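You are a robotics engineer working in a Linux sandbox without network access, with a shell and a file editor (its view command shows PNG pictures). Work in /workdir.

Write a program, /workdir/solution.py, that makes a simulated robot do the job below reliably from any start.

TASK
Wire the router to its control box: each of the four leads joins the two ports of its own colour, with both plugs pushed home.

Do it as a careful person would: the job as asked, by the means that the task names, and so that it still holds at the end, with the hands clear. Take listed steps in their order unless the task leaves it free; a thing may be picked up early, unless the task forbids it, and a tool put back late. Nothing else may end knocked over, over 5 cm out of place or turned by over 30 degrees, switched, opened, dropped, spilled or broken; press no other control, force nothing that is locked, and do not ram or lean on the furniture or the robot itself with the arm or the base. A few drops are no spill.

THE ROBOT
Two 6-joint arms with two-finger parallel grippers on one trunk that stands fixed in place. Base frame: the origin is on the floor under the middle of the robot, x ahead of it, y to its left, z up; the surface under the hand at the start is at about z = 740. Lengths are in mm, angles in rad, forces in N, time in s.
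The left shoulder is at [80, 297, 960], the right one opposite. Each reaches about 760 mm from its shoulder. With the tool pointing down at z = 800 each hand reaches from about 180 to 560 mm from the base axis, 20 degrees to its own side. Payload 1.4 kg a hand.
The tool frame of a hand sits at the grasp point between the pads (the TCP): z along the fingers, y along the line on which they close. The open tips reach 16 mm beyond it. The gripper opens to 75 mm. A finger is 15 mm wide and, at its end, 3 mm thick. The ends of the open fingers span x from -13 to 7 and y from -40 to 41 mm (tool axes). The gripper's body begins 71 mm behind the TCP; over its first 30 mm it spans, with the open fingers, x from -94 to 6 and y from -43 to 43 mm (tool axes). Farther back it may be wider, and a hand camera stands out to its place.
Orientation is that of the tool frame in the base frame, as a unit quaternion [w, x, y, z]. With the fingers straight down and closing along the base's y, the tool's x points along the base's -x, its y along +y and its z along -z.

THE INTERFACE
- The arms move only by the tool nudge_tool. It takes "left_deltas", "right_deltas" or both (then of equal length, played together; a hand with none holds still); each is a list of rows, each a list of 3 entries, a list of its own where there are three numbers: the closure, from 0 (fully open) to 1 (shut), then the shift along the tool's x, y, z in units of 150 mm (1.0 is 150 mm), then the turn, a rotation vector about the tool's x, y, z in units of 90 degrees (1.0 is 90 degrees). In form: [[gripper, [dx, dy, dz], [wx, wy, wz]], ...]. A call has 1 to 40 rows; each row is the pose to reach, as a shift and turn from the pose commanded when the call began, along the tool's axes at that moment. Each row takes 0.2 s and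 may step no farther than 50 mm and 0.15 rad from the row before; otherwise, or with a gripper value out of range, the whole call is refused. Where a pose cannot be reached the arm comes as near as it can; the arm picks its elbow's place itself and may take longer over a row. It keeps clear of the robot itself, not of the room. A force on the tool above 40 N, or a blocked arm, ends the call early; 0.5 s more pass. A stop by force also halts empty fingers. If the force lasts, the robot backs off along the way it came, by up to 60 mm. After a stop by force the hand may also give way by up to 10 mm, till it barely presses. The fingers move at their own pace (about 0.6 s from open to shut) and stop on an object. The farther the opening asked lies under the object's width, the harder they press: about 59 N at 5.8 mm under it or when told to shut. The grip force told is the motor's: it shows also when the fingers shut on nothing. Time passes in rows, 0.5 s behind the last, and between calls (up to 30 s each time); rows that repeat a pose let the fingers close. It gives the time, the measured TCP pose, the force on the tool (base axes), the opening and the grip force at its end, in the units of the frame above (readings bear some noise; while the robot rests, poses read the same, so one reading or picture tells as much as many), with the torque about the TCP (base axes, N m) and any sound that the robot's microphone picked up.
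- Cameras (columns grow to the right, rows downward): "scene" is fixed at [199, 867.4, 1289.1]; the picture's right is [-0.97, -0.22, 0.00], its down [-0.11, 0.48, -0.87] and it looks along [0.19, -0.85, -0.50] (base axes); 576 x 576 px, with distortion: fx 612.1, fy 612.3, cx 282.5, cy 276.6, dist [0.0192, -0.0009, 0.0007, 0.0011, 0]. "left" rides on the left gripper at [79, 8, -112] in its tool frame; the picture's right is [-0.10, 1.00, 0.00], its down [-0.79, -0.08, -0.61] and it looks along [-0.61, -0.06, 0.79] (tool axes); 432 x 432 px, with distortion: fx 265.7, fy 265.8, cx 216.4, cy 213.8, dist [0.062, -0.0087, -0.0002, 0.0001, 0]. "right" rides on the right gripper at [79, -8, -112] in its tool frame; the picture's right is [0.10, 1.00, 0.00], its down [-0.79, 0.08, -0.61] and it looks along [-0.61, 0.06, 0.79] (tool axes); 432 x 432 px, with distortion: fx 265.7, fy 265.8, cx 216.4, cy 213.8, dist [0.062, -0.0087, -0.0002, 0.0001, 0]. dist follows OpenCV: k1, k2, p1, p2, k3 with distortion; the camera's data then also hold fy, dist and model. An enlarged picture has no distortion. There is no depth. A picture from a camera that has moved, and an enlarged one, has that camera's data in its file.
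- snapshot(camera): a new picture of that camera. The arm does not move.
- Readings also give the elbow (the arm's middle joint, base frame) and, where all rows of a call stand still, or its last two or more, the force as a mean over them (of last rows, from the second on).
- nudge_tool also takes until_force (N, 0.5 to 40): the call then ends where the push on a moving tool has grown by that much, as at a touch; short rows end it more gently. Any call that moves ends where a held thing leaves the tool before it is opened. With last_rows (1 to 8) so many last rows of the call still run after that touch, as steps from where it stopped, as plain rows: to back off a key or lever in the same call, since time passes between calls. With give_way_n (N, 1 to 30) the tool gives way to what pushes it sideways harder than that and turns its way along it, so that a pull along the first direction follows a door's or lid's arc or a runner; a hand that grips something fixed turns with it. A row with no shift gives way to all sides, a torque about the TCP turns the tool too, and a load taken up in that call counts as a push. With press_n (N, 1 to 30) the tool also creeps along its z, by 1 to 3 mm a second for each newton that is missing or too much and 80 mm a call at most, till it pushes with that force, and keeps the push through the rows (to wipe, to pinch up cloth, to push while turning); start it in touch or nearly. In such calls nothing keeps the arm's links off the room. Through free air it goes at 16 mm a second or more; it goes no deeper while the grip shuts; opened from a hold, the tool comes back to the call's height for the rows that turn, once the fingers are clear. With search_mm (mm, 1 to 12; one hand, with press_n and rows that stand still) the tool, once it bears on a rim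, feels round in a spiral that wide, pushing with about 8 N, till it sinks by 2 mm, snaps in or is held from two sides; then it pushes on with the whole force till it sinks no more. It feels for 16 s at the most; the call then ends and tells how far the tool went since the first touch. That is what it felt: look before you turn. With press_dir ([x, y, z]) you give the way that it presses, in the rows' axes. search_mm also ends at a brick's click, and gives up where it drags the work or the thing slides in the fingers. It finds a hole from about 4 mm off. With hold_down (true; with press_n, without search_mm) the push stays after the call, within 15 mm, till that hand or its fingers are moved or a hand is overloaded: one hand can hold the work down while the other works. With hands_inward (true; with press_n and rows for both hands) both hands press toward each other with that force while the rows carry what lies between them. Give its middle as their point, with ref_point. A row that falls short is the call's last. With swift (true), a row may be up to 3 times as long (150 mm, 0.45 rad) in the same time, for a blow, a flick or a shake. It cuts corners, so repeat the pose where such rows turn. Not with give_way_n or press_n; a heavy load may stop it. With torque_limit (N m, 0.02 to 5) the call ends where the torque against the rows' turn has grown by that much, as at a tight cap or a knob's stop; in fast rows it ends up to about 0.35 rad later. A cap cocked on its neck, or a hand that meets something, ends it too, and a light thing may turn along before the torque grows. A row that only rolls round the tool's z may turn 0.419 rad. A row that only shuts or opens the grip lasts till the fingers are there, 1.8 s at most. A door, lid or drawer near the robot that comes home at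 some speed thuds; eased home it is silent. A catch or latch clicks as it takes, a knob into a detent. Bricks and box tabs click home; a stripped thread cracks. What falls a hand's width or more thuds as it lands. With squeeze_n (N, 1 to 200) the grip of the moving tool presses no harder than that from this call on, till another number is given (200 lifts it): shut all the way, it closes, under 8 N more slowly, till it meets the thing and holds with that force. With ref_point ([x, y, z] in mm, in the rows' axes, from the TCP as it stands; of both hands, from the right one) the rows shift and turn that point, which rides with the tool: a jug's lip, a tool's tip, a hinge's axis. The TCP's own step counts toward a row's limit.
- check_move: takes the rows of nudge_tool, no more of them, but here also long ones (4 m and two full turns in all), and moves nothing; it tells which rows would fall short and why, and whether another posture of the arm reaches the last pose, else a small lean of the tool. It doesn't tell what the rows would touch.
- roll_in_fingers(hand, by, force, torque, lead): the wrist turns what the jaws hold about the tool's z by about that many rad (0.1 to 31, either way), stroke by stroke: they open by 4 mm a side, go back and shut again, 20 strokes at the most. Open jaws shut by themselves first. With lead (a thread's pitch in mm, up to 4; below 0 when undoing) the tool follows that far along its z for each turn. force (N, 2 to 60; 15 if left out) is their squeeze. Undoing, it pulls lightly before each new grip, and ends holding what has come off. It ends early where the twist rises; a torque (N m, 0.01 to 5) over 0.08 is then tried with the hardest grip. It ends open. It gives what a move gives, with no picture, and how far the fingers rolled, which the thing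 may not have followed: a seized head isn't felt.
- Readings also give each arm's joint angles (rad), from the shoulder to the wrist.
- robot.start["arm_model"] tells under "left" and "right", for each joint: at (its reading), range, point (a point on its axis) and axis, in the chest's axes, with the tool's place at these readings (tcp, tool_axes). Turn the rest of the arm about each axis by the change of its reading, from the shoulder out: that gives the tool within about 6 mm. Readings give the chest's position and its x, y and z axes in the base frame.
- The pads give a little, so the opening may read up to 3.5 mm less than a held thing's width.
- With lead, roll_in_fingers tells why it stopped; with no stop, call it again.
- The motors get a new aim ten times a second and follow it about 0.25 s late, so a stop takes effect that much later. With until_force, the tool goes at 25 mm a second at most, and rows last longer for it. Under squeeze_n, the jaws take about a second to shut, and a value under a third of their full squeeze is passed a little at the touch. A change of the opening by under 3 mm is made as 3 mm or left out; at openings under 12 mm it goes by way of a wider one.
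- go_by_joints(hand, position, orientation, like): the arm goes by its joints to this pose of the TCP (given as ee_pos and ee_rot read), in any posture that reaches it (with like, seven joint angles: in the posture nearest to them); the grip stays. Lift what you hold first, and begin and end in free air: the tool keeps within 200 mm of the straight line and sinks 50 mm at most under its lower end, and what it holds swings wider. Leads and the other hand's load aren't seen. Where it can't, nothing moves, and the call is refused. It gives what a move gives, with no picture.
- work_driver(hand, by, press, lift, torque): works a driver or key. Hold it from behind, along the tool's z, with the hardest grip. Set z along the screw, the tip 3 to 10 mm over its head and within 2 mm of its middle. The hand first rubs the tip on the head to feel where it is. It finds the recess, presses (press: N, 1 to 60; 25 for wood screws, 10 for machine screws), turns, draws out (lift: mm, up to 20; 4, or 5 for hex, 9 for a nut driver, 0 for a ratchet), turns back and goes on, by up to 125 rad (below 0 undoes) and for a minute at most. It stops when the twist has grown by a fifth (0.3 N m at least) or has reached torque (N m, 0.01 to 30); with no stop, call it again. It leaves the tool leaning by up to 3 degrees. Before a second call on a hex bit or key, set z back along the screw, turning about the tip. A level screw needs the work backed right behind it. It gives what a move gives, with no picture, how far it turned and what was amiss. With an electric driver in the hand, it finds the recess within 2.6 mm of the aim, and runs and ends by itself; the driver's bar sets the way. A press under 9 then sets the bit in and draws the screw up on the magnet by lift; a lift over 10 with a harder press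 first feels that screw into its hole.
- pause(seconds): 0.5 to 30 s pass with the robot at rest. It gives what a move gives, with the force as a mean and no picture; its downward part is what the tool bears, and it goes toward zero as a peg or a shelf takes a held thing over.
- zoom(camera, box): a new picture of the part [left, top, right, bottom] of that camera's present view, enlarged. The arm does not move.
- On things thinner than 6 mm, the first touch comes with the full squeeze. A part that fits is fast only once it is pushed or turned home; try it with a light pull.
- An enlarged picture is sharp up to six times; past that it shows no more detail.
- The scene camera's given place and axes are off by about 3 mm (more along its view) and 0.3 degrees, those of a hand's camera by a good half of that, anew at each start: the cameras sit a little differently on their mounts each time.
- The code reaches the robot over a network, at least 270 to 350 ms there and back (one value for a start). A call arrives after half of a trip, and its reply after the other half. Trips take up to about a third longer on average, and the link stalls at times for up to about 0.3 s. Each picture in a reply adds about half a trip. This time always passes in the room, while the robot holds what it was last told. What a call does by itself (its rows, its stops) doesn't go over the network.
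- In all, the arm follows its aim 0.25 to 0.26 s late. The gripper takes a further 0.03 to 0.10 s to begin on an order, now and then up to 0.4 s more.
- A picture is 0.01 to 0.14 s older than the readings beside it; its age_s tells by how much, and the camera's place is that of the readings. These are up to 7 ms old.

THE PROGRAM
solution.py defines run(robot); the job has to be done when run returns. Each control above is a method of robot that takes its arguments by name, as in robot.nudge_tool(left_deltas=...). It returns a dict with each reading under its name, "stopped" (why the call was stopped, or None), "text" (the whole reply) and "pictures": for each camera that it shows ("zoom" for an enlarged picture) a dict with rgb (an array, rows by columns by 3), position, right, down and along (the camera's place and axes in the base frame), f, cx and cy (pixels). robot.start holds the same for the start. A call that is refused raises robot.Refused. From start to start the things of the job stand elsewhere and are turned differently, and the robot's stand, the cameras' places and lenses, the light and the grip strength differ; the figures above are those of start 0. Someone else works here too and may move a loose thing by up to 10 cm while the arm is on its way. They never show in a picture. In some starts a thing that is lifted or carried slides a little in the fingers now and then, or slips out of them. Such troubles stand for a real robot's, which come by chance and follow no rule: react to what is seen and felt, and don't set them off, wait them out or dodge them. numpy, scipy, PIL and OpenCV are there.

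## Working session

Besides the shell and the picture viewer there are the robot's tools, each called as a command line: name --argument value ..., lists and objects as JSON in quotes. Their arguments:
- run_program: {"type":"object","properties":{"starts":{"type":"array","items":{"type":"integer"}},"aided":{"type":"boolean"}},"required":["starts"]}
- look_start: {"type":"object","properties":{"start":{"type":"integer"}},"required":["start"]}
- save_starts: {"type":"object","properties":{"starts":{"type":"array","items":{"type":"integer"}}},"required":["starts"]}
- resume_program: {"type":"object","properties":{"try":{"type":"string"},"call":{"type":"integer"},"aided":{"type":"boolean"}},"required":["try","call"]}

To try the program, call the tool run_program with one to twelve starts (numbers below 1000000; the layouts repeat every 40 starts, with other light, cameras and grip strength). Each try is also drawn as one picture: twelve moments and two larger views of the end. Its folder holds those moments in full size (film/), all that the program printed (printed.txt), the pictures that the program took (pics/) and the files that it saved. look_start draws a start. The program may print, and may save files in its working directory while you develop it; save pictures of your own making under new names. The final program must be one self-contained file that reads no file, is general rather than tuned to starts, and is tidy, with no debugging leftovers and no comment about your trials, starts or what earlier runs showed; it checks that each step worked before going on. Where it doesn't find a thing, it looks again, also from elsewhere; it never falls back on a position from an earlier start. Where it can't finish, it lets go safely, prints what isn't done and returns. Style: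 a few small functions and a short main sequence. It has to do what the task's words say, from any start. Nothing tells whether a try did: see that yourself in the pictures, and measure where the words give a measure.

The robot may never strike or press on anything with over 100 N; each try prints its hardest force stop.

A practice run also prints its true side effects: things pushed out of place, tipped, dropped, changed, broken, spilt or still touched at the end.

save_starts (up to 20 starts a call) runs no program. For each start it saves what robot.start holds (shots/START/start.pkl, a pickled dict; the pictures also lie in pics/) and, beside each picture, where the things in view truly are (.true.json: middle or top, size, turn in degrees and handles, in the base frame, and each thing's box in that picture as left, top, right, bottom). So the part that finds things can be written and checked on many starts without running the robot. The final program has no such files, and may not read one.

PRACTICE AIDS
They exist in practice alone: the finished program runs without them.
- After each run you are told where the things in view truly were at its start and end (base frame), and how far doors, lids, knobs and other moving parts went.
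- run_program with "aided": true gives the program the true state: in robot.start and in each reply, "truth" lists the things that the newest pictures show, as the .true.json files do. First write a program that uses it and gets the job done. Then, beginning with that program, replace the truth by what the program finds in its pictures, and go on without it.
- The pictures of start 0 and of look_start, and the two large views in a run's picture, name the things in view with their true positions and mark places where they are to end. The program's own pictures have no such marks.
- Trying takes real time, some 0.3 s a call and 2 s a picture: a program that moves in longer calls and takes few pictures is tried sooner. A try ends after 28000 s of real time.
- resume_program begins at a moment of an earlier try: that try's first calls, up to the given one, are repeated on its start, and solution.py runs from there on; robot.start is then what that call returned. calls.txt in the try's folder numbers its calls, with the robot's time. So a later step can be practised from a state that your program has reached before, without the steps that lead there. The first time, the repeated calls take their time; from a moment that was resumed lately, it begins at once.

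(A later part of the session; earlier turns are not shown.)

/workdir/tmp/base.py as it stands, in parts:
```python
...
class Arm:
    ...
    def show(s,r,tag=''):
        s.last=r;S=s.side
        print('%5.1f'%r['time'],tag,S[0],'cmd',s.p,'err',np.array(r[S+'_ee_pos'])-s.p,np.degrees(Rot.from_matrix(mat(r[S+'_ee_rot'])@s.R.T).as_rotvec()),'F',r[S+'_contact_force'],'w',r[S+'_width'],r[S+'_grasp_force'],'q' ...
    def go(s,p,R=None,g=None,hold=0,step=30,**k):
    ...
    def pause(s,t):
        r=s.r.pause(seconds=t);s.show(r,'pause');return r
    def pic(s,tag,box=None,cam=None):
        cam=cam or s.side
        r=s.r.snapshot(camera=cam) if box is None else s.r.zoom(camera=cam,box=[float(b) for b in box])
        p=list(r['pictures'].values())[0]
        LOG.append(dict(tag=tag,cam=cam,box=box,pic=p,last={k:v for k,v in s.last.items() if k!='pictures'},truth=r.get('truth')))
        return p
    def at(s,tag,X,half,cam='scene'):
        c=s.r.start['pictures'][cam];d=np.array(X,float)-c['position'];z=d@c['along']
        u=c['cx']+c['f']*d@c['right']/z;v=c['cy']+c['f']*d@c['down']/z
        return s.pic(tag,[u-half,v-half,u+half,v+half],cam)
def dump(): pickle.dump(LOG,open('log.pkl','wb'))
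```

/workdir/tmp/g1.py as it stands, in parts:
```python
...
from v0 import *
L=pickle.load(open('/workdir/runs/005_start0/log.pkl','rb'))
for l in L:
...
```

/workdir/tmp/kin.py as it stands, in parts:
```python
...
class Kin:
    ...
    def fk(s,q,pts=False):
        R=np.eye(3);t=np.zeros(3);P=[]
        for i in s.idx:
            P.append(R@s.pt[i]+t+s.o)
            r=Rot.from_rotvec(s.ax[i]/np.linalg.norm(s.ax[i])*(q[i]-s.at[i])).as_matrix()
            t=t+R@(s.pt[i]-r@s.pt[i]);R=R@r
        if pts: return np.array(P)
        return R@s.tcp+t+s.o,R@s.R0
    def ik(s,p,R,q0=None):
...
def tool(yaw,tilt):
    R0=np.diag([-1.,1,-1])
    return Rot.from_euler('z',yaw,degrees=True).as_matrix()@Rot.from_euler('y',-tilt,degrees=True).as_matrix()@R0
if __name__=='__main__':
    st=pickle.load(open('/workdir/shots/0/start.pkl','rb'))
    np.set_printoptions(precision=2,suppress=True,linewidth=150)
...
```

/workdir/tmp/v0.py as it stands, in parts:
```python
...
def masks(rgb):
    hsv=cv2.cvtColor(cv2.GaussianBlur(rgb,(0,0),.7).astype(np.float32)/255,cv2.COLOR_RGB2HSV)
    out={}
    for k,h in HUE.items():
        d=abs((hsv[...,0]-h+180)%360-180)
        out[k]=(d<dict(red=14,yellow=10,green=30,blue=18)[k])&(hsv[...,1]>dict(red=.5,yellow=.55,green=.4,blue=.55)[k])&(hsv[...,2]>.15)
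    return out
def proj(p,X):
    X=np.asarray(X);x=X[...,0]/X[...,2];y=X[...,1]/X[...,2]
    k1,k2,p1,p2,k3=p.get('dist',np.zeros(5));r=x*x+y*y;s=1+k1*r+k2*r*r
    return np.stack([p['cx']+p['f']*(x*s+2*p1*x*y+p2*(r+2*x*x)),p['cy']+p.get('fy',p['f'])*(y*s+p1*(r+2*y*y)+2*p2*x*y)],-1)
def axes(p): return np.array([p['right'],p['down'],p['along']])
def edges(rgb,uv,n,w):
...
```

View /workdir/tmp/t.png

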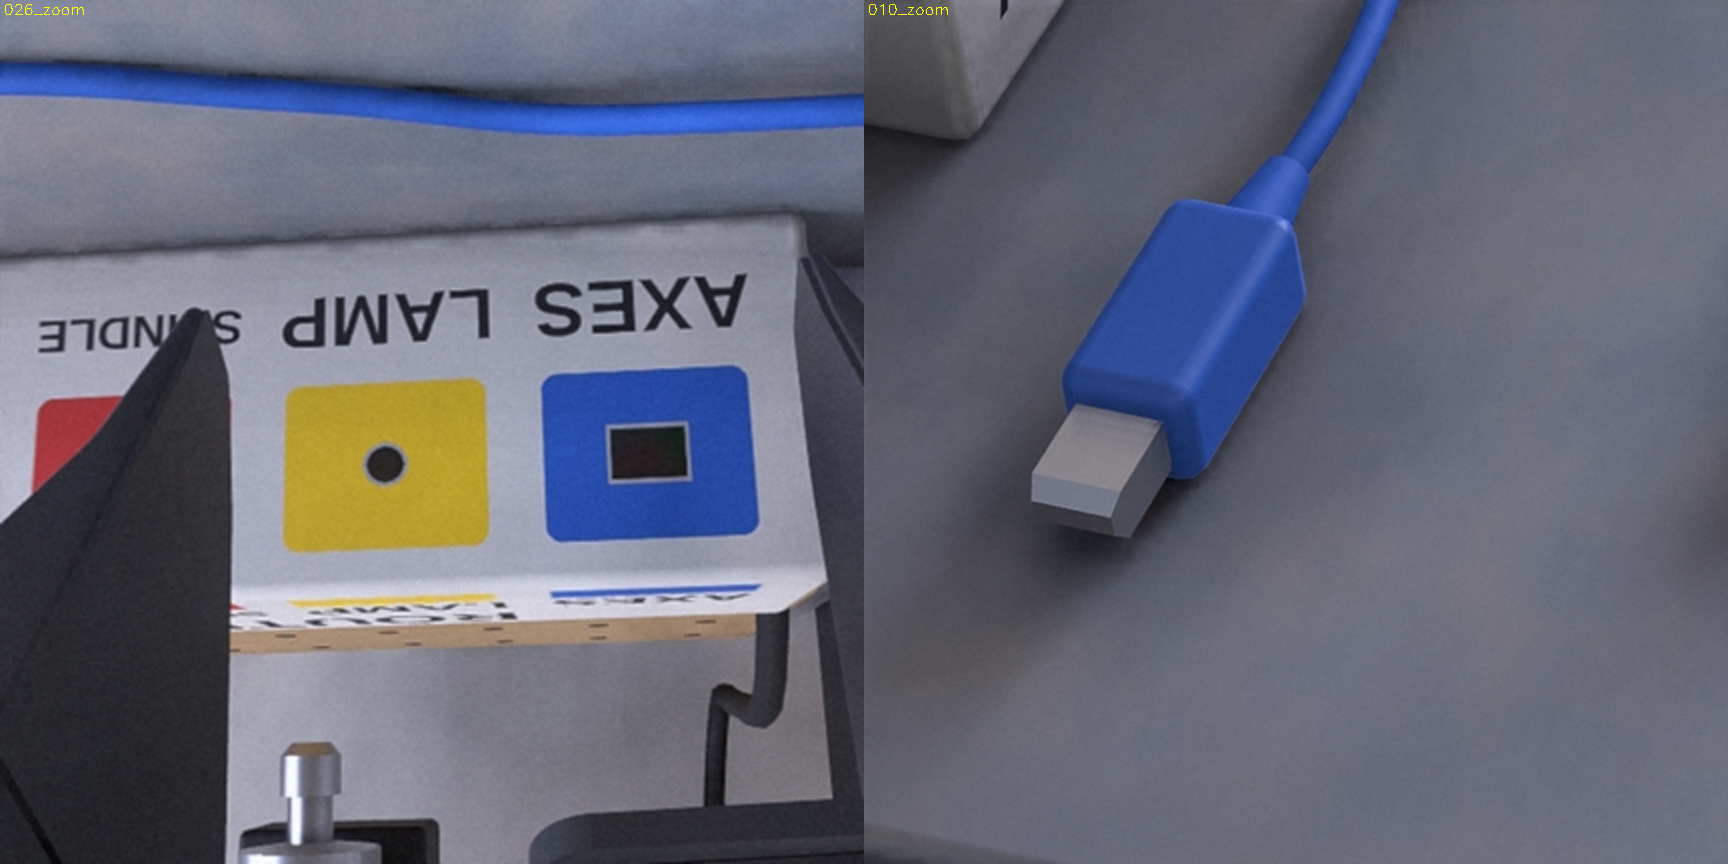

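```bash
cd /workdir; cat > tmp/g2.py <<'E'
import pickle,sys,json
sys.path.insert(0,'/workdir/tmp')
from v0 import *
from PIL import Image
L=pickle.load(open('/workdir/runs/005_start0/log.pkl','rb'))
ORD=dict(R=['blue','yellow','red','green'],C=['red','blue','green','yellow'])
def model(g,order):
    pitch,a,b,zt,x0,x1,sa=g;P=[];N=[];K=[];W=[]
    for i,c in enumerate(order):
        y=(1.5-i)*pitch
        for t in np.linspace(-.75,.75,9):
            for s in(-1,1):
                P+=[[0,y+t*a,s*b],[0,y+s*a,t*b],[(x0+x1)/2+s*(x1-x0)/2,y+t*sa,zt]];N+=[[0,0,s],[0,s,0],[s,0,0]];K+=[c]*3
        for t in(-.3,0,.3):
            for s in(-1,1): P+=[[(x0+x1)/2+t*(x1-x0),y+s*sa,zt]];N+=[[0,s,0]];K+=[c]
    return np.array(P),np.array(N,float),np.array(K)
def cam(x,P): return Rot.from_rotvec(x[:3]).apply(P)+x[3:]
def measure(p,x,g,order,w):
    P,N,K=model(g,order);uv=proj(p,cam(x,P));T=np.cross(N,np.where(P[:,:1]==0,[1,0,0],[0,0,1]))
    t=proj(p,cam(x,P+.1*T))-uv;n=np.c_[t[:,1],-t[:,0]];n/=np.linalg.norm(n,axis=1)[:,None]
    n*=np.sign(((proj(p,cam(x,P+.1*N))-uv)*n).sum(1))[:,None]
    off,a,b=edges(p['rgb'],uv,n,w)
    ok=np.isfinite(off)&(np.ptp(a,axis=1)>.45*a.max(1))&(np.ptp(b,axis=1)<.2*b.max(1))&(b.min(1)>100)
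    return ok,uv+off[:,None]*n,n
g=np.array([40,16,14,22,4,14,16.])
V=[]
for l in L:
    if l['tag'] in('az','bz','dz','ez','fz') or (l['tag']=='cz' and l['box'][0]==100):
        p=l['pic'];box='R' if l['tag'][0] in'abcd' else'C'
        m=masks(p['rgb']);obj=[];img=[]
        for i,c in enumerate(ORD[box]):
            n,lab,st,cen=cv2.connectedComponentsWithStats(m[c].astype(np.uint8))
            cand=[j for j in range(1,n) if st[j,4]>2500 and st[j,4]>.7*st[j,2]*st[j,3] and st[j,2]<1.7*st[j,3] and st[j,0]>0]
            for j in cand:
                ys,xs=np.nonzero(lab==j);y=(1.5-i)*40
                for sx in(-1,1):
                    for sy in(-1,1):
                        k=np.argmax(sx*xs+sy*ys);img.append([xs[k],ys[k]]);obj.append([0,y+sx*15.3,sy*13.3])
        R=axes(p);x=np.r_[Rot.from_matrix(R).as_rotvec(),R@(np.array([560,300 if box=='R' else 0,780])-p['position'])]
        x0=x.copy()
        x=least_squares(lambda x:np.r_[(proj(p,cam(x,np.array(obj)))-img).ravel(),(x-x0)[:3]*20],x,loss='soft_l1').x
        V.append([p,x,ORD[box],l['tag']])
for w in(7,6,5,4,3,3,3):
    M=[measure(p,x,g,o,w) for p,x,o,_ in V]
    def res(z):
        g=np.r_[40,z[:6]];out=[]
        for i,(p,_,o,_) in enumerate(V):
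            ok,uv,n=M[i];out.append(((proj(p,cam(z[6+6*i:12+6*i],model(g,o)[0]))-uv)*n).sum(1)[ok])
        return np.concatenate(out)
    r=least_squares(res,np.r_[g[1:],np.concatenate([v[1] for v in V])],loss='cauchy',f_scale=w/8);z=r.x;g=np.r_[40,z[:6]]
    for i,v in enumerate(V):v[1]=z[6+6*i:12+6*i]
    print(w,g,np.median(abs(r.fun)),len(r.fun))
ims=[]
for (p,x,o,tag),m in zip(V,M):
    R=Rot.from_rotvec(x[:3]).as_matrix();A=axes(p)
    print(tag,'cam in box',-R.T@x[3:],'box in read',p['position']+A.T@x[3:],'box by true rot',p['position']+R.T@x[3:],'rot',np.degrees(Rot.from_matrix(R.T@A).as_rotvec()))
    im=p['rgb'].copy()
    for u,k in zip(proj(p,cam(x,model(g,o)[0])),m[0]): cv2.circle(im,tuple(np.round(u).astype(int)),1,(255,0,255) if k else (0,255,255),-1)
    ims.append(im)
Image.fromarray(np.vstack([np.hstack(ims[:3]),np.hstack(ims[3:])])).save('tmp/t.png')
E
python3 tmp/g2.py
```

```text
Traceback (most recent call last):
  File "/workdir/tmp/g2.py", line 41, in <module>
    x=least_squares(lambda x:np.r_[(proj(p,cam(x,np.array(obj)))-img).ravel(),(x-x0)[:3]*20],x,loss='soft_l1').x
      ~~~~~~~~~~~~~^^^^^^^^^^^^^^^^^^^^^^^^^^^^^^^^^^^^^^^^^^^^^^^^^^^^^^^^^^^^^^^^^^^^^^^^^^^^^^^^^^^^^^^^^^^
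  File "/workdir/tmp/g2.py", line 41, in <lambda>
    x=least_squares(lambda x:np.r_[(proj(p,cam(x,np.array(obj)))-img).ravel(),(x-x0)[:3]*20],x,loss='soft_l1').x
                                           ~~~^^^^^^^^^^^^^^^^^
  File "/workdir/tmp/g2.py", line 17, in cam
    def cam(x,P): return Rot.from_rotvec(x[:3]).apply(P)+x[3:]
                         ~~~~~~~~~~~~~~~~~~~~~~~~~~~~^^^
  File "scipy/spatial/transform/_rotation.pyx", line 2580, in scipy.spatial.transform._rotation.Rotation.apply
ValueError: Expected input of shape (3,) or (P, 3), got (0,).
```

View /workdir/tmp/t.png

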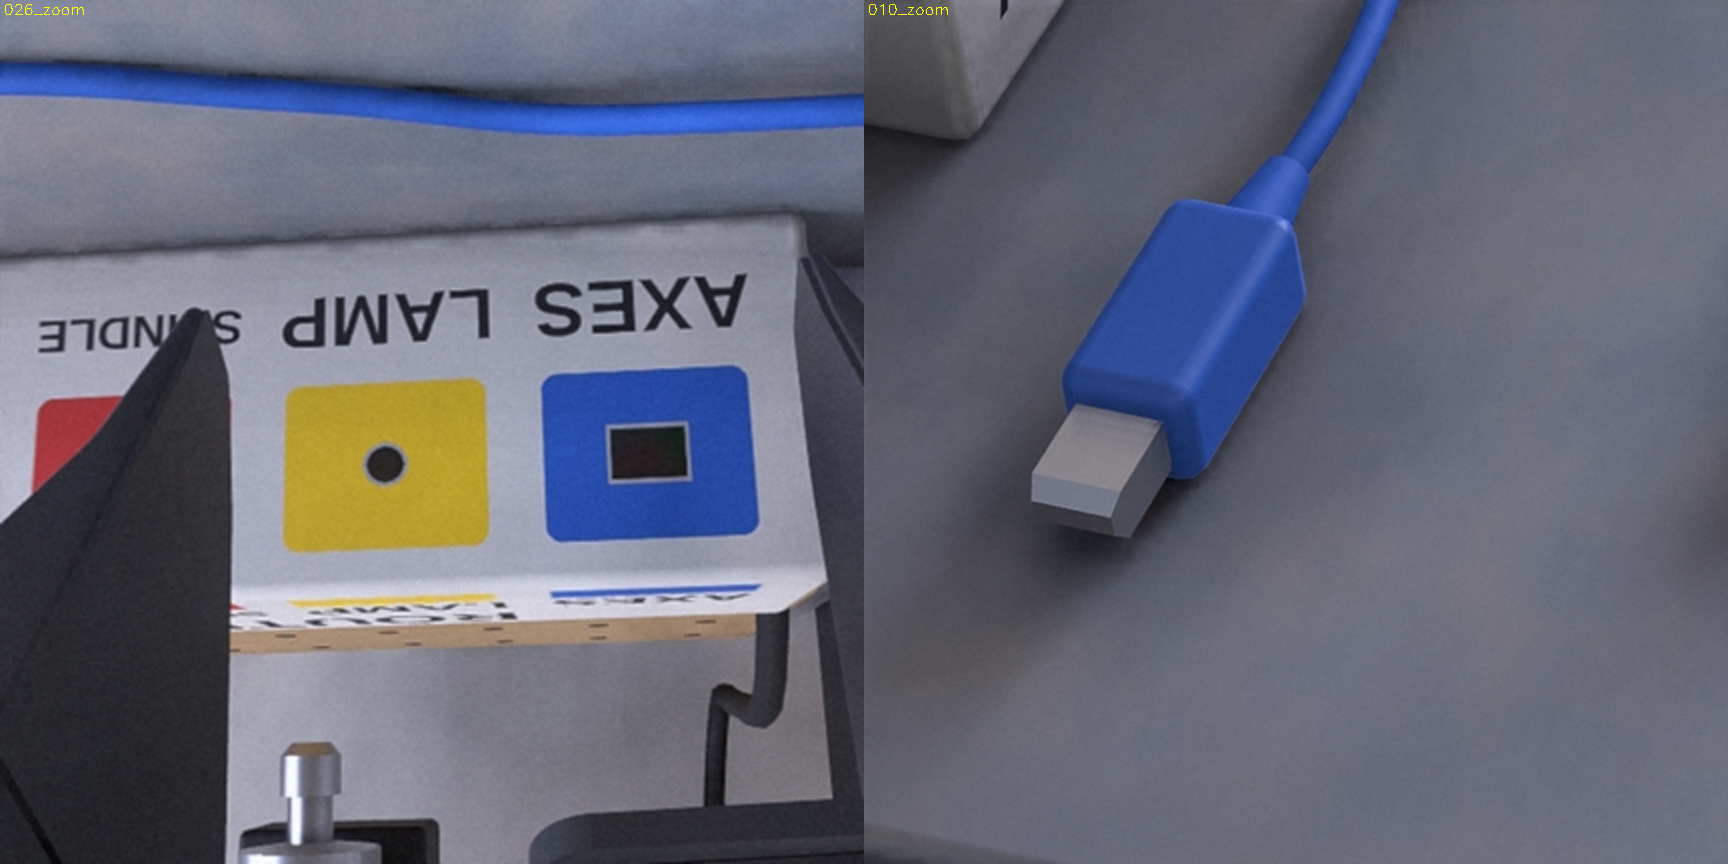

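```bash
cd /workdir; sed -i 's/st\[j,4\]>2500 and st\[j,4\]>.7\*st\[j,2\]\*st\[j,3\] and st\[j,2\]<1.7\*st\[j,3\]/st[j,4]>2000 and st[j,4]>.75*st[j,2]*st[j,3] and st[j,2]<2.2*st[j,3]/' tmp/g2.py; python3 tmp/g2.py
```

```text
7 [40.   15.66 13.04 20.06  2.83 11.89 15.62] 0.08502461863882209 741
6 [40.   15.65 13.   20.04  2.73 11.15 15.64] 0.07968428630042325 843
5 [40.   15.65 12.98 20.03  2.69 11.14 15.65] 0.07107794655909792 866
4 [40.   15.65 12.98 20.03  2.68 11.17 15.65] 0.06427375289894169 877
3 [40.   15.65 13.   20.01  2.69 11.22 15.65] 0.057664493631672906 900
3 [40.   15.65 13.   20.01  2.69 11.21 15.66] 0.057494440648199835 902
3 [40.   15.65 13.   20.01  2.69 11.22 15.66] 0.0576339583361794 902
az cam in box [-179.21    6.86   94.65] box in read [513.87 303.09 797.75] box by true rot [513.81 299.44 797.85] rot [-1.66  0.02 -0.29]
bz cam in box [-138.85    7.48  154.48] box in read [518.81 302.89 806.39] box by true rot [518.15 298.92 805.92] rot [-1.81  0.26  0.37]
cz cam in box [-171.3    50.44   38.48] box in read [515.23 309.4  788.89] box by true rot [515.3  306.56 792.62] rot [-1.74 -0.75 -0.54]
dz cam in box [-153.83  -66.05  101.9 ] box in read [517.25 289.62 800.53] box by true rot [516.63 286.95 797.8 ] rot [-1.73  0.26  0.14]
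ez cam in box [-167.88   80.35  139.03] box in read [515.41 -10.39 806.09] box by true rot [513.48 -11.55 804.37] rot [-0.94  1.02  0.38]
fz cam in box [-161.03   55.74   71.62] box in read [515.62 -15.99 797.68] box by true rot [514.43 -17.54 796.18] rot [-0.81  0.81 -0.19]
```

```bash
cd /workdir; cat > tmp/k2.py <<'E'
import pickle,sys,json
sys.path.insert(0,'/workdir/tmp')
from v0 import *
from kin import *
from PIL import Image
L=pickle.load(open('/workdir/runs/005_start0/log.pkl','rb'))
st=pickle.load(open('/workdir/shots/0/start.pkl','rb'));K=Kin(st,'left')
def mat(q): return Rot.from_quat([q[1],q[2],q[3],q[0]]).as_matrix()
cm=dict(a=([460,300,830],tool(0,30)),b=([480,300,860],tool(0,10)),c=([480,350,800],tool(0,40)),d=([480,250,830],tool(20,25)),e=([460,60,860],tool(0,20)),f=([480,30,810],tool(0,35)),g=([400,300,860],tool(0,0)))
for l in L:
    if len(l['tag'])==1:
        r=l['last'];q=np.array(r['left_joint angles']);p,R=K.fk(q);Rm=mat(r['left_ee_rot']);c=l['pic']
        print(l['tag'],p-r['left_ee_pos'],np.degrees(Rot.from_matrix(R@Rm.T).as_rotvec()),'cam',Rm.T@(c['position']-r['left_ee_pos']),end=' ')
        if l['tag'] in cm: print('qerr mrad',1000*(q-K.ik(np.array(cm[l['tag']][0],float),cm[l['tag']][1],q)[0])[K.idx].round(4),r['left_contact_force'],r['left_moment'])
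        else: print()
l=[l for l in L if l['tag']=='hs'][0];r=l['last'];p=l['pic'];Rm=mat(r['left_ee_rot'])
xs,zs=np.meshgrid(np.arange(30,-110,-.2),np.arange(-110,40,.2))
P=np.stack([xs,0*xs+1,zs],-1)@Rm.T+r['left_ee_pos']
uv=proj(p,(P-p['position'])@axes(p).T).astype(np.float32)
im=cv2.remap(p['rgb'],uv[...,0],uv[...,1],cv2.INTER_CUBIC);im=(255*(im/255)**.6).astype(np.uint8)
for x in range(30,-110,-10): cv2.line(im,((30-x)*5,0),((30-x)*5,749),(255,255,0) if x else (255,0,0),1);cv2.putText(im,str(x),((30-x)*5,12),0,.4,(255,255,255))
for z in range(-110,40,10): cv2.line(im,(0,(z+110)*5),(699,(z+110)*5),(255,255,0) if z else (255,0,0),1);cv2.putText(im,str(z),(0,(z+110)*5),0,.4,(255,255,255))
Image.fromarray(im).save('tmp/t.png')
l=[l for l in L if l['tag']=='hz'][0];r=l['last'];p=l['pic'];Rm=mat(r['left_ee_rot'])
for X in([0,0,0],[0,0,16],[7,0,16],[-3,0,16]): print(X,proj(p,axes(p)@(Rm@X+r['left_ee_pos']-p['position'])))
g=p['rgb'].max(2)<90;g[:220]=0;ys,xs=np.nonzero(g);print(ys.min(),xs[ys<ys.min()+3].min(),xs[ys<ys.min()+3].max())
E
python3 tmp/k2.py
```

```text
a [ 0.05 -0.08 -0.19] [-0.08 -0.13 -0.07] cam [  79.73    7.79 -112.86] qerr mrad [  2.8 -13.6  -2.4   9.1   5.    6.7] [0.4, -0.3, 2.7] [0.03, 0.15, 0.08]
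b [-0.45  0.15 -0.05] [ 0.01 -0.02  0.07] cam [  80.08    7.67 -112.76] qerr mrad [  1.8 -22.6  19.2  -8.6   3.1   6.7] [-8.8, -0.2, -1.1] [0.03, -0.05, 0.07]
c [ 0.16 -0.18  0.19] [ 0.03 -0.07 -0.01] cam [  79.5     7.91 -113.24] qerr mrad [ 1.9 23.  -9.5 15.1  4.8  4.7] [7.0, -0.4, -2.2] [0.01, 0.13, 0.09]
d [-0.43 -0.11 -0.46] [-0.05  0.07 -0.06] cam [  79.5     8.15 -113.3 ] qerr mrad [-10.2 -18.7  25.9 -25.7 -14.8 -15. ] [-7.4, 1.7, 0.2] [-0.08, -0.1, -0.08]
e [-0.3   0.33 -0.41] [ 0.03  0.11 -0.03] cam [  79.25    7.81 -113.12] qerr mrad [  1.  -20.2  13.4  -5.2   5.   -3.6] [-6.9, 5.2, -1.0] [-0.03, -0.05, -0.02]
f [0.26 0.01 0.24] [ 0.02 -0.1   0.09] cam [  79.65    7.44 -113.27] qerr mrad [ -7.6 -17.2 -17.2  19.7 -13.8  -7.1] [2.2, -0.8, 2.6] [0.07, 0.13, -0.07]
g [0.51 0.26 0.15] [ 0.07 -0.15  0.17] cam [  79.91    7.56 -112.64] qerr mrad [  4.8  -7.2  21.  -12.3   7.1  13.7] [-3.8, -0.1, -1.0] [0.04, -0.04, 0.04]
h [ 0.11  0.45 -0.25] [ 0.07 -0.03 -0.06] cam [  79.67    7.91 -112.5 ] 
i [-0.16  0.54 -0.06] [-0.05  0.02 -0.06] cam [  79.66    8.08 -112.64] 
[0, 0, 0] [202.95 315.83]
[0, 0, 16] [202.96 265.04]
[7, 0, 16] [199.02 231.58]
[-3, 0, 16] [204.58 278.8 ]
231 196 211
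```

View /workdir/tmp/t.png

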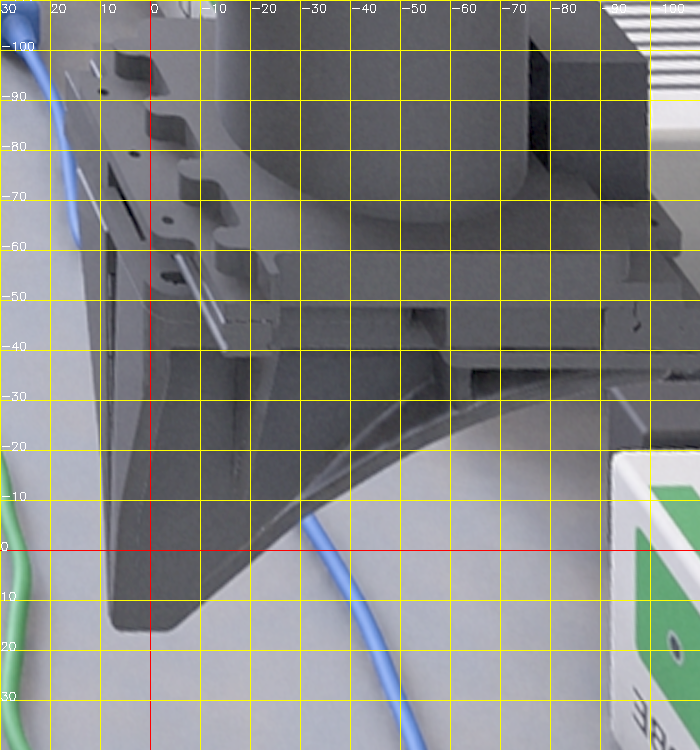

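```bash
cd /workdir; cat tmp/base.py > solution.py; cat >> solution.py <<'E'
REC=[]
def rec(A,tag): REC.append(dict(tag=tag,p=A.p.copy(),R=A.R.copy(),r={k:v for k,v in A.last.items() if k not in('pictures','truth')}))
def run(robot):
    L=Arm(robot,'left');R=Arm(robot,'right')
    L.go([490,300,800],tool(0,30),g=1);L.pause(2)
    L.go([500,300,790],hold=6);rec(L,'free');L.pic('p0',[105,60,345,300])
    for i in range(16):
        r=L.go(L.p+[6,0,0],hold=6);rec(L,'push')
        if i%3==2: L.pic('p%d'%i,[105,60,345,300])
        if abs(r['left_contact_force'][0])>22: break
    L.pic('pend',[105,60,345,300])
    for i in range(5):
        L.go(L.p-[6,0,0],hold=6);rec(L,'back')
    L.go([500,300,790],hold=6);rec(L,'free')
    L.go([512,300,790],hold=6);rec(L,'free')
    d=list(L.R.T@[1,0,0])
    r=robot.nudge_tool(left_deltas=[[1,[0,0,0],[0,0,0]]]*30,press_n=15,press_dir=d);print(r['text']);L.show(r);rec(L,'press');L.pic('press',[105,60,345,300])
    r=robot.pause(seconds=1);L.show(r)
    r=robot.nudge_tool(left_deltas=[[1,[0,0,0],[0,0,0]]]*5);L.show(r)
    r=robot.nudge_tool(left_deltas=[[1,list(-np.array(d)*20*i/150),[0,0,0]] for i in (1,2,3,4,4,4,4,4,4,4)]);L.show(r)
    dump();pickle.dump(REC,open('rec.pkl','wb'))
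E
```

```text
(no output)
```

run_program --starts '[0]'

```text
start 0: the program ran to its end; ended at 70 s after 35 calls; force stops 0; side effects: none; picture: runs/006_start0/film.png
truly, at the start (base frame, mm): yellow lead middle [353.0, 66.0, 744.0]; yellow plug middle [346.0, 326.0, 748.0], turned 3.0 degrees; yellow plug middle [347.0, -193.0, 748.0], turned 178.0 degrees; red lead middle [365.0, 166.0, 744.0]; red plug middle [347.0, 423.0, 748.0], turned 2.0 degrees; red plug middle [372.0, -92.0, 748.0], turned 178.0 degrees; green lead middle [412.0, 136.0, 743.0]; green plug middle [412.0, 398.0, 748.0], turned 0.0 degrees; green plug middle [414.0, -126.0, 748.0], turned -180.0 degrees; blue lead middle [488.0, 168.0, 743.0]; blue plug middle [494.0, 429.0, 748.0], turned -1.0 degrees; blue plug middle [484.0, -93.0, 748.0], turned 179.0 degrees; side slat middle [460.0, -406.0, 763.0], turned 0.0 degrees; side slat middle [460.0, -368.0, 763.0], turned 0.0 degrees; side slat middle [460.0, -330.0, 763.0], turned 0.0 degrees; short divider middle [480.0, -275.0, 789.0], turned 0.0 degrees
truly, at the end (base frame, mm): yellow lead middle [353.0, 66.0, 744.0]; yellow plug middle [346.0, 326.0, 748.0], turned 3.0 degrees; yellow plug middle [347.0, -193.0, 748.0], turned 178.0 degrees; red lead middle [365.0, 166.0, 744.0]; red plug middle [347.0, 423.0, 748.0], turned 2.0 degrees; red plug middle [372.0, -92.0, 748.0], turned 178.0 degrees; green lead middle [412.0, 136.0, 743.0]; green plug middle [412.0, 398.0, 748.0], turned 0.0 degrees; green plug middle [414.0, -126.0, 748.0], turned -180.0 degrees; blue lead middle [488.0, 168.0, 743.0]; blue plug middle [494.0, 429.0, 748.0], turned -1.0 degrees; blue plug middle [484.0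, -93.0, 748.0], turned 179.0 degrees; side slat middle [460.0, -406.0, 763.0], turned 0.0 degrees; side slat middle [460.0, -368.0, 763.0], turned 0.0 degrees; side slat middle [460.0, -330.0, 763.0], turned 0.0 degrees; short divider middle [480.0, -275.0, 789.0], turned 0.0 degrees
  0.33] F [-7.9, -0.9, 15.1] w 0.0 44.8 q [0.002, 0.775, 0.0, 1.477, 0.585, 1.573, 0.009] 
 45.3 go l cmd [572. 300. 790.] err [-48.8  -0.3   8.4] [-0.09 11.36  0.33] F [-4.1, 0.7, 15.0] w 0.0 44.0 q [0.0, 0.759, 0.0, 1.508, 0.55, 1.571, 0.007] 
 47.5 go l cmd [566. 300. 790.] err [-42.5  -0.9   8.1] [-0.09 10.3   0.33] F [-4.0, -1.0, 13.8] w 0.0 45.5 q [0.002, 0.747, 0.0, 1.536, 0.515, 1.571, 0.007] 
 49.6 go l cmd [560. 300. 790.] err [-36.4  -0.8   7.7] [-0.2  8.8  0.3] F [-2.8, 0.3, 13.5] w 0.0 44.3 q [0.002, 0.728, 0.0, 1.578, 0.466, 1.571, 0.007] 
 51.8 go l cmd [554. 300. 790.] err [-30.7  -0.5   7.4] [-0.2   7.51  0.3 ] F [-3.0, -0.5, 11.9] w 0.0 44.5 q [0.0, 0.71, 0.0, 1.614, 0.424, 1.571, 0.007] 
 54.2 go l cmd [500. 300. 790.] err [-4.2 -1.  -8.9] [-0.2   1.76  0.3 ] F [5.7, -0.8, -1.7] w 0.0 45.0 q [0.002, 0.6, 0.0, 1.918, 0.129, 1.571, 0.007] 
 56.4 go l cmd [512. 300. 790.] err [-3.5 -1.1 -0.4] [-0.31 -0.02  0.27] F [-4.8, -0.2, 1.0] w 0.0 44.4 q [0.002, 0.602, 0.0, 1.885, 0.131, 1.571, 0.007] 
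time: 63.2
left_ee_pos: [523.4, 298.9, 798.6]
left_ee_rot: [0.147, -0.002, 0.989, -0.001]
left_contact_force: [-24.4, -0.1, 15.2]
left_mean force: [-19.16, -0.14, 10.88]
left_moment: [0.01, -0.54, 0.06]
left_width: 0.0
left_grasp_force: 44.6
left_joint angles: [0.002, 0.784, 0.0, 1.459, 0.604, 1.569, 0.007]
left_elbow: [265.9, 300.2, 1147.0]
right_ee_pos: [294.7, -407.4, 992.1]
right_ee_rot: [-0.009, 0.004, 1.0, -0.002]
right_contact_force: [0.0, -0.3, -0.8]
right_mean force: [0.08, 0.2, 0.0]
right_moment: [0.02, -0.03, 0.0]
right_width: 75.0
right_grasp_force: 0.1
right_joint angles: [-0.363, 0.115, 0.0, 1.658, 1.384, 1.581, -0.354]
right_elbow: [107.0, -318.0, 1222.1]
left joints allow a turn about the tool's z of: [2.094, -2.094]
chest position: [-0.6, -0.0, 959.8]
chest axes: [[1.0, 0.0, 0.0006], [0.0, 1.0, 0.0002], [-0.0006, -0.0002, 1.0]]
 63.2  l cmd [512. 300. 790.] err [11.4 -1.1  8.6] [-0.17 13.09  0.19] F [-24.4, -0.1, 15.2] w 0.0 44.6 q [0.002, 0.784, 0.0, 1.459, 0.604, 1.569, 0.007] 
 65.4  l cmd [512. 300. 790.] err [11.3 -1.1  8.7] [-0.17 13.09  0.19] F [-23.5, -0.3, 14.6] w 0.0 45.0 q [0.002, 0.785, 0.0, 1.457, 0.604, 1.569, 0.007] 
 67.2  l cmd [512. 300. 790.] err [11.3 -1.1  8.7] [-0.17 13.09  0.19] F [-23.4, 0.1, 14.3] w 0.0 44.8 q [0.002, 0.785, 0.0, 1.457, 0.606, 1.569, 0.007] 
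 70.0  l cmd [512. 300. 790.] err [-10.2  -1.2 -10.4] [-0.31  1.87  0.27] F [5.8, 0.0, -1.2] w 0.0 45.0 q [0.002, 0.625, 0.0, 1.885, 0.141, 1.569, 0.007]
```

```bash
cd /workdir; cat > tmp/k3.py <<'E'
import pickle,sys,json,glob
sys.path.insert(0,'/workdir/tmp')
from v0 import *
from kin import *
d=sorted(glob.glob('/workdir/runs/*'))[-1]
REC=pickle.load(open(d+'/rec.pkl','rb'))
st=pickle.load(open('/workdir/shots/0/start.pkl','rb'));K=Kin(st,'left')
def jac(K,q):
    p,R=K.fk(q);J=[]
    for i in K.idx:
        a=q.copy();a[i]+=1e-5;p2,R2=K.fk(a);J.append(np.r_[(p2-p)/1e-5/1000,Rot.from_matrix(R2@R.T).as_rotvec()/1e-5])
    return np.array(J).T
for x in REC:
    r=x['r'];q=np.array(r['left_joint angles']);e=(q-K.ik(x['p'],x['R'],q)[0])[K.idx]
    F=r.get('left_mean force',r['left_contact_force']);tau=jac(K,q).T@np.r_[F,r['left_moment']]
    print(x['tag'],x['p'],np.array(r['left_ee_pos']),np.array(F),'e',(1000*e).round(),'tau',tau)
E
python3 tmp/k3.py
```

```text
free [500. 300. 790.] [491.8 298.7 789. ] [-6.13 -0.44  1.43] e [  5. -11.  16.  18.   7.  10.] tau [ 0.14  0.54  2.11  1.39 -0.01  0.05]
push [506. 300. 790.] [501.1 298.8 792. ] [-7.04 -0.85  1.69] e [  3. -16.  17.   5.   7.   9.] tau [ 0.3   0.51  2.31  1.53 -0.09  0.1 ]
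push [512. 300. 790.] [511.9 299.1 795.1] [-7.46 -0.75  1.22] e [  3. -19.  13.  -7.   7.   9.] tau [ 0.28  0.63  2.44  1.53 -0.09  0.08]
push [518. 300. 790.] [519.1 299.3 795.2] [-7.69 -0.94  1.01] e [  3. -16.   8.  -7.   7.   9.] tau [ 0.36  0.72  2.53  1.57 -0.12  0.11]
push [524. 300. 790.] [523.6 299.5 795.3] [-8.68 -0.99  1.67] e [  3. -18.  10.  -0.   7.   9.] tau [ 0.42  0.57  2.68  1.73 -0.08  0.04]
push [530. 300. 790.] [523.5 299.4 795.5] [-10.93  -0.71   3.87] e [  3. -24.  14.  24.   5.   9.] tau [ 0.23 -0.08  2.84  2.05 -0.04  0.11]
push [536. 300. 790.] [523.5 299.5 795.8] [-12.48  -0.41   4.68] e [  2. -32.  18.  47.   5.   9.] tau [ 0.13 -0.24  3.13  2.35 -0.02  0.07]
push [542. 300. 790.] [523.4 299.4 796.1] [-14.31  -0.28   6.46] e [  2. -37.  19.  77.   5.   9.] tau [ 0.07 -0.83  3.19  2.59  0.02  0.05]
push [548. 300. 790.] [523.4 299.5 796.4] [-16.23  -0.83   8.19] e [  2. -42.  19. 107.   3.   9.] tau [ 0.32 -1.35  3.34  2.94 -0.08  0.09]
push [554. 300. 790.] [523.3 299.5 796.5] [-17.78  -0.52   9.47] e [  2. -47.  19. 133.   3.   9.] tau [ 0.15 -1.74  3.47  3.25 -0.01  0.1 ]
push [560. 300. 790.] [523.3 299.5 796.8] [-18.78  -0.53  10.78] e [  2. -55.  30. 149.   3.   9.] tau [ 0.21 -2.15  3.47  3.48 -0.04  0.05]
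push [566. 300. 790.] [523.5 299.2 797.4] [-20.05  -0.35  11.29] e [  2. -58.  31. 176.   2.   9.] tau [ 0.11 -2.2   3.74  3.82  0.01  0.06]
push [572. 300. 790.] [523.5 299.  797.8] [-21.5   -0.22  12.51] e [  2. -59.  27. 207.   2.   9.] tau [ 0.08 -2.59  3.82  4.13 -0.02  0.04]
push [578. 300. 790.] [523.4 299.2 798. ] [-22.27  -0.26  12.69] e [  2. -67.  34. 226.   2.   9.] tau [ 0.08 -2.54  4.04  4.42  0.01  0.05]
push [584. 300. 790.] [523.4 299.  798.3] [-23.14   0.08  13.59] e [  2. -68.  38. 251.   2.   9.] tau [-0.06 -2.83  4.04  4.64  0.06  0.03]
back [578. 300. 790.] [523.2 299.4 798.7] [-9.03 -0.02 14.49] e [  2. -49.  -2. 270.   2.   9.] tau [-0.04 -5.14 -0.76  1.57  0.01  0.06]
back [572. 300. 790.] [523.2 299.7 798.4] [-4.35 -0.51 14.64] e [ -0. -44. -10. 253.   0.   7.] tau [ 0.17 -5.95 -2.46  0.37 -0.07  0.09]
back [566. 300. 790.] [523.5 299.1 798.1] [-3.94 -0.36 14.  ] e [  2. -35. -20. 235.   0.   7.] tau [ 0.16 -5.75 -2.48  0.22 -0.03  0.02]
back [560. 300. 790.] [523.6 299.2 797.7] [-3.02 -0.35 13.16] e [  2. -34. -15. 203.   0.   7.] tau [ 0.11 -5.52 -2.62 -0.06 -0.    0.06]
back [554. 300. 790.] [523.3 299.5 797.4] [-2.65 -0.51 12.18] e [ -0. -32. -16. 178.   0.   7.] tau [ 0.18 -5.16 -2.53 -0.18 -0.05  0.07]
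free [500. 300. 790.] [495.8 299.  781.1] [ 5.98 -0.18 -2.35] e [ 2. 24. -9. 14. -0.  7.] tau [ 0.05  0.02 -1.63 -1.1  -0.01  0.02]
free [512. 300. 790.] [508.5 298.9 789.6] [-5.06 -0.23  0.38] e [  2. -10.  20. -10.   0.   7.] tau [ 0.08  0.65  1.81  1.08 -0.02  0.03]
press [512. 300. 790.] [523.4 298.9 798.6] [-19.16  -0.14  10.88] e [   2.  172. -406.  463.   -2.    7.] tau [ 0.04 -2.27  3.34  3.81 -0.01  0.06]
```

```bash
cd /workdir; mkdir -p src; cat > src/a_geom.py <<'E'
import cv2
import numpy as np
from scipy import ndimage
from scipy.spatial.transform import Rotation

X, Y, Z = np.eye(3)
inv = np.linalg.inv
norm = np.linalg.norm


def pose(place=(0, 0, 0), turn=(0, 0, 0)):
    """A 4x4 transform from a place and a rotation vector or matrix."""
    T = np.eye(4)
    turn = np.asarray(turn, float)
    T[:3, :3] = turn if turn.ndim == 2 else cv2.Rodrigues(turn)[0]
    T[:3, 3] = place
    return T


def rotvec(T):
    return Rotation.from_matrix(T[:3, :3]).as_rotvec()


def carry(T, points):
    return np.asarray(points, float) @ T[:3, :3].T + T[:3, 3]


def gap(A, B):
    """The shift and turn, in the outer frame, that lead from pose A to pose B."""
    return np.r_[B[:3, 3] - A[:3, 3], rotvec(B @ inv(A))]


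def shifted(T, step):
    """Pose T shifted, and turned about its own place, along the outer axes."""
    step = np.r_[step, np.zeros(6 - len(step))]
    return pose(T[:3, 3] + step[:3], pose(turn=step[3:])[:3, :3] @ T[:3, :3])


def heading(T):
    return np.arctan2(T[1, 0], T[0, 0])


def hand_pose(place, yaw, tilt):
    """The tool with its fingers down, tipped forward by tilt and facing yaw."""
    return pose(place, yaw * Z) @ pose(turn=(np.pi - tilt) * Y)


class Chain:
    """The kinematics of one arm."""
    JOINTS = [0, 1, 3, 4, 5, 6]

    def __init__(self, start, side):
        model = start["arm_model"][side]
        self.at, self.range, points, axes = (np.array(model[key], float)[self.JOINTS]
                                             for key in ("at", "range", "point", "axis"))
        chest = pose(start["chest position"], np.array(start["chest axes"]).T)
        self.points = carry(chest, points)
        self.axes = axes @ chest[:3, :3].T / norm(axes, axis=1)[:, None]
        self.tool = chest @ pose(model["tcp"], Rotation.from_matrix(np.array(model["tool_axes"]).T).as_matrix())

    def forward(self, q):
        """The tool's pose and its Jacobian (mm and rad)."""
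        T, points, axes = np.eye(4), [], []
        for point, axis, angle in zip(self.points, self.axes, q - self.at):
            points.append(carry(T, point))
            axes.append(T[:3, :3] @ axis)
            T = T @ pose(point, axis * angle) @ pose(-point)
        T = T @ self.tool
        return T, np.c_[np.cross(axes, T[:3, 3] - np.array(points)), axes].T

    def inverse(self, T, q, margin=0.0):
        """Joint angles for a pose, and by how much (mm) they miss it."""
        weight = np.array([1, 1, 1, 200, 200, 200])
        low, high = self.range[:, 0] + margin, self.range[:, 1] - margin
        for _ in range(25):
            here, J = self.forward(q)
            miss, J = gap(here, T) * weight, J * weight[:, None]
            if norm(miss) < 0.01:
                break
            step = np.linalg.solve(J.T @ J + 20 * np.eye(6), J.T @ miss)
            q = np.clip(q + step / max(1, abs(step).max() / 0.4), low, high)
        return q, norm(miss)
E
cat > tmp/exp_id.py <<'E'
import pickle
np.set_printoptions(precision=2,suppress=True,linewidth=160)
def read(r,s):
    w,x,y,z=r[s+'_ee_rot'];return pose(r[s+'_ee_pos'],Rotation.from_quat([x,y,z,w]).as_matrix())
LOG=[]
class A:
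    def __init__(s,robot,side):
        s.r=robot;s.s=side;s.k=Chain(robot.start,side);s.g=0
    def abs(s,T):
        x,y,z,w=Rotation.from_matrix(T[:3,:3]).as_quat()
        s.last=s.r.go_by_joints(hand=s.s,position=list(T[:3,3]),orientation=[w,x,y,z]);s.T=T
        s.q=s.k.inverse(T,np.array(s.last[s.s+'_joint angles'])[s.k.JOINTS])[0]
        print('abs',s.last['time'],gap(T,read(s.last,s.s))*[1,1,1,57,57,57])
    def to(s,q,n=1,hold=2):
        rows=[]
        for i in range(1,n+1):
            D=inv(s.T)@s.k.forward(s.q+(q-s.q)*i/n)[0];rows.append([s.g,list(D[:3,3]/150),list(rotvec(D)/(np.pi/2))])
        s.last=s.r.nudge_tool(**{s.s+'_deltas':rows+[rows[-1]]*hold});s.q=q;s.T=s.k.forward(q)[0]
    def log(s,tag,box=None,pic=True):
        p=None
        if pic: p=list((s.r.zoom(camera=s.s,box=box) if box else s.r.snapshot(camera=s.s))['pictures'].values())[0]
        LOG.append(dict(tag=tag,q=s.q.copy(),pic=p,qr=s.k.inverse(read(s.last,s.s),s.q)[0],r={k:v for k,v in s.last.items() if k!='pictures'}))
def run(robot):
    L=A(robot,'left');L.g=1
    L.abs(hand_pose([470,230,820],0,.55));q0=L.q.copy();L.to(q0,hold=8)
    L.log('s',[115,70,335,290])
    d=0
    for st in [8]*4+[-8]*12+[8]*10+[-4]*2:
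        d+=st;L.to(q0+d/1000*np.array([1,1,1,1,1,1]),hold=3);L.log('s',[115,70,335,290],pic=d%16==0)
    L.g=0;L.to(L.q,hold=1)
    for name,c in dict(blue=(494,429),green=(412,398),red=(347,423)).items():
        for yaw,tilt,back,up in((90,30,20,50),(50,10,0,50),(0,0,0,40),(-45,15,0,50)):
            if name=='blue' and yaw<=0: up=100
            yaw=np.radians(yaw)
            try: L.abs(hand_pose([c[0]-back*np.cos(yaw),c[1]-back*np.sin(yaw),748+up+20],yaw,np.radians(tilt)))
            except robot.Refused as e: print(e);continue
            L.last=robot.pause(seconds=1.5)
            X_=carry(inv(read(L.last,'left')),[c[0],c[1],748])-[79,8,-112]
            u=np.array([[-.1,1,0],[-.79,-.08,-.61],[-.61,-.06,.79]])@X_;u=u[:2]/u[2]*265.7+[216,214];u=np.clip(u,55,377)
            L.log(name,[u[0]-55,u[1]-55,u[0]+55,u[1]+55])
    pickle.dump(LOG,open('log.pkl','wb'))
E
cat src/a_geom.py tmp/exp_id.py > solution.py
```

```text
(no output)
```

run_program --starts '[0]'

```text
start 0: the program ran to its end; ended at 106 s after 81 calls; force stops 0; side effects: none; picture: runs/007_start0/film.png
truly, at the start (base frame, mm): yellow lead middle [353.0, 66.0, 744.0]; yellow plug middle [346.0, 326.0, 748.0], turned 3.0 degrees; yellow plug middle [347.0, -193.0, 748.0], turned 178.0 degrees; red lead middle [365.0, 166.0, 744.0]; red plug middle [347.0, 423.0, 748.0], turned 2.0 degrees; red plug middle [372.0, -92.0, 748.0], turned 178.0 degrees; green lead middle [412.0, 136.0, 743.0]; green plug middle [412.0, 398.0, 748.0], turned 0.0 degrees; green plug middle [414.0, -126.0, 748.0], turned -180.0 degrees; blue lead middle [488.0, 168.0, 743.0]; blue plug middle [494.0, 429.0, 748.0], turned -1.0 degrees; blue plug middle [484.0, -93.0, 748.0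], turned 179.0 degrees; side slat middle [460.0, -406.0, 763.0], turned 0.0 degrees; side slat middle [460.0, -368.0, 763.0], turned 0.0 degrees; side slat middle [460.0, -330.0, 763.0], turned 0.0 degrees; short divider middle [480.0, -275.0, 789.0], turned 0.0 degrees
truly, at the end (base frame, mm): yellow lead middle [353.0, 66.0, 744.0]; yellow plug middle [346.0, 326.0, 748.0], turned 3.0 degrees; yellow plug middle [347.0, -193.0, 748.0], turned 178.0 degrees; red lead middle [365.0, 166.0, 744.0]; red plug middle [347.0, 423.0, 748.0], turned 2.0 degrees; red plug middle [372.0, -92.0, 748.0], turned 178.0 degrees; green lead middle [412.0, 136.0, 743.0]; green plug middle [412.0, 398.0, 748.0], turned 0.0 degrees; green plug middle [414.0, -126.0, 748.0], turned -180.0 degrees; blue lead middle [488.0, 168.0, 743.0]; blue plug middle [494.0, 429.0, 748.0], turned -1.0 degrees; blue plug middle [484.0, -93.0, 748.0], turned 179.0 degrees; side slat middle [460.0, -406.0, 763.0], turned 0.0 degrees; side slat middle [460.0, -368.0, 763.0], turned 0.0 degrees; side slat middle [460.0, -330.0, 763.0], turned 0.0 degrees; short divider middle [480.0, -275.0, 789.0], turned 0.0 degrees
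abs 1.4 [-19.7    3.8   -1.3    0.08   5.25   0.14]
abs 58.0 [10.9  -4.6   6.2  -1.8  -2.06 -5.39]
abs 62.1 [ 2.1   7.1   5.4   2.69 -1.16  6.1 ]
abs 66.1 [12.1   4.1   7.5   1.94 -3.88  5.13]
abs 70.2 [-9.8  -2.9  -2.8   0.26  3.94  4.68]
abs 74.8 [-8.9  -3.3  -6.8  -2.54  4.73 -4.24]
abs 78.8 [-3.8   3.5   3.9   2.32  0.19  5.97]
abs 82.8 [ 2.8   1.4   1.8   1.37 -1.6   5.93]
abs 86.8 [-8.9  -1.7  -2.6   0.44  3.64  5.2 ]
abs 91.3 [-5.6  -3.9  -4.   -2.44  3.7  -4.44]
abs 95.4 [-3.5   2.7   1.6   2.23  0.15  5.86]
abs 99.4 [ 1.1   1.4   1.2   1.48 -1.48  5.93]
abs 103.4 [-7.4  -0.7  -1.7   0.19  3.38  5.3 ]
```

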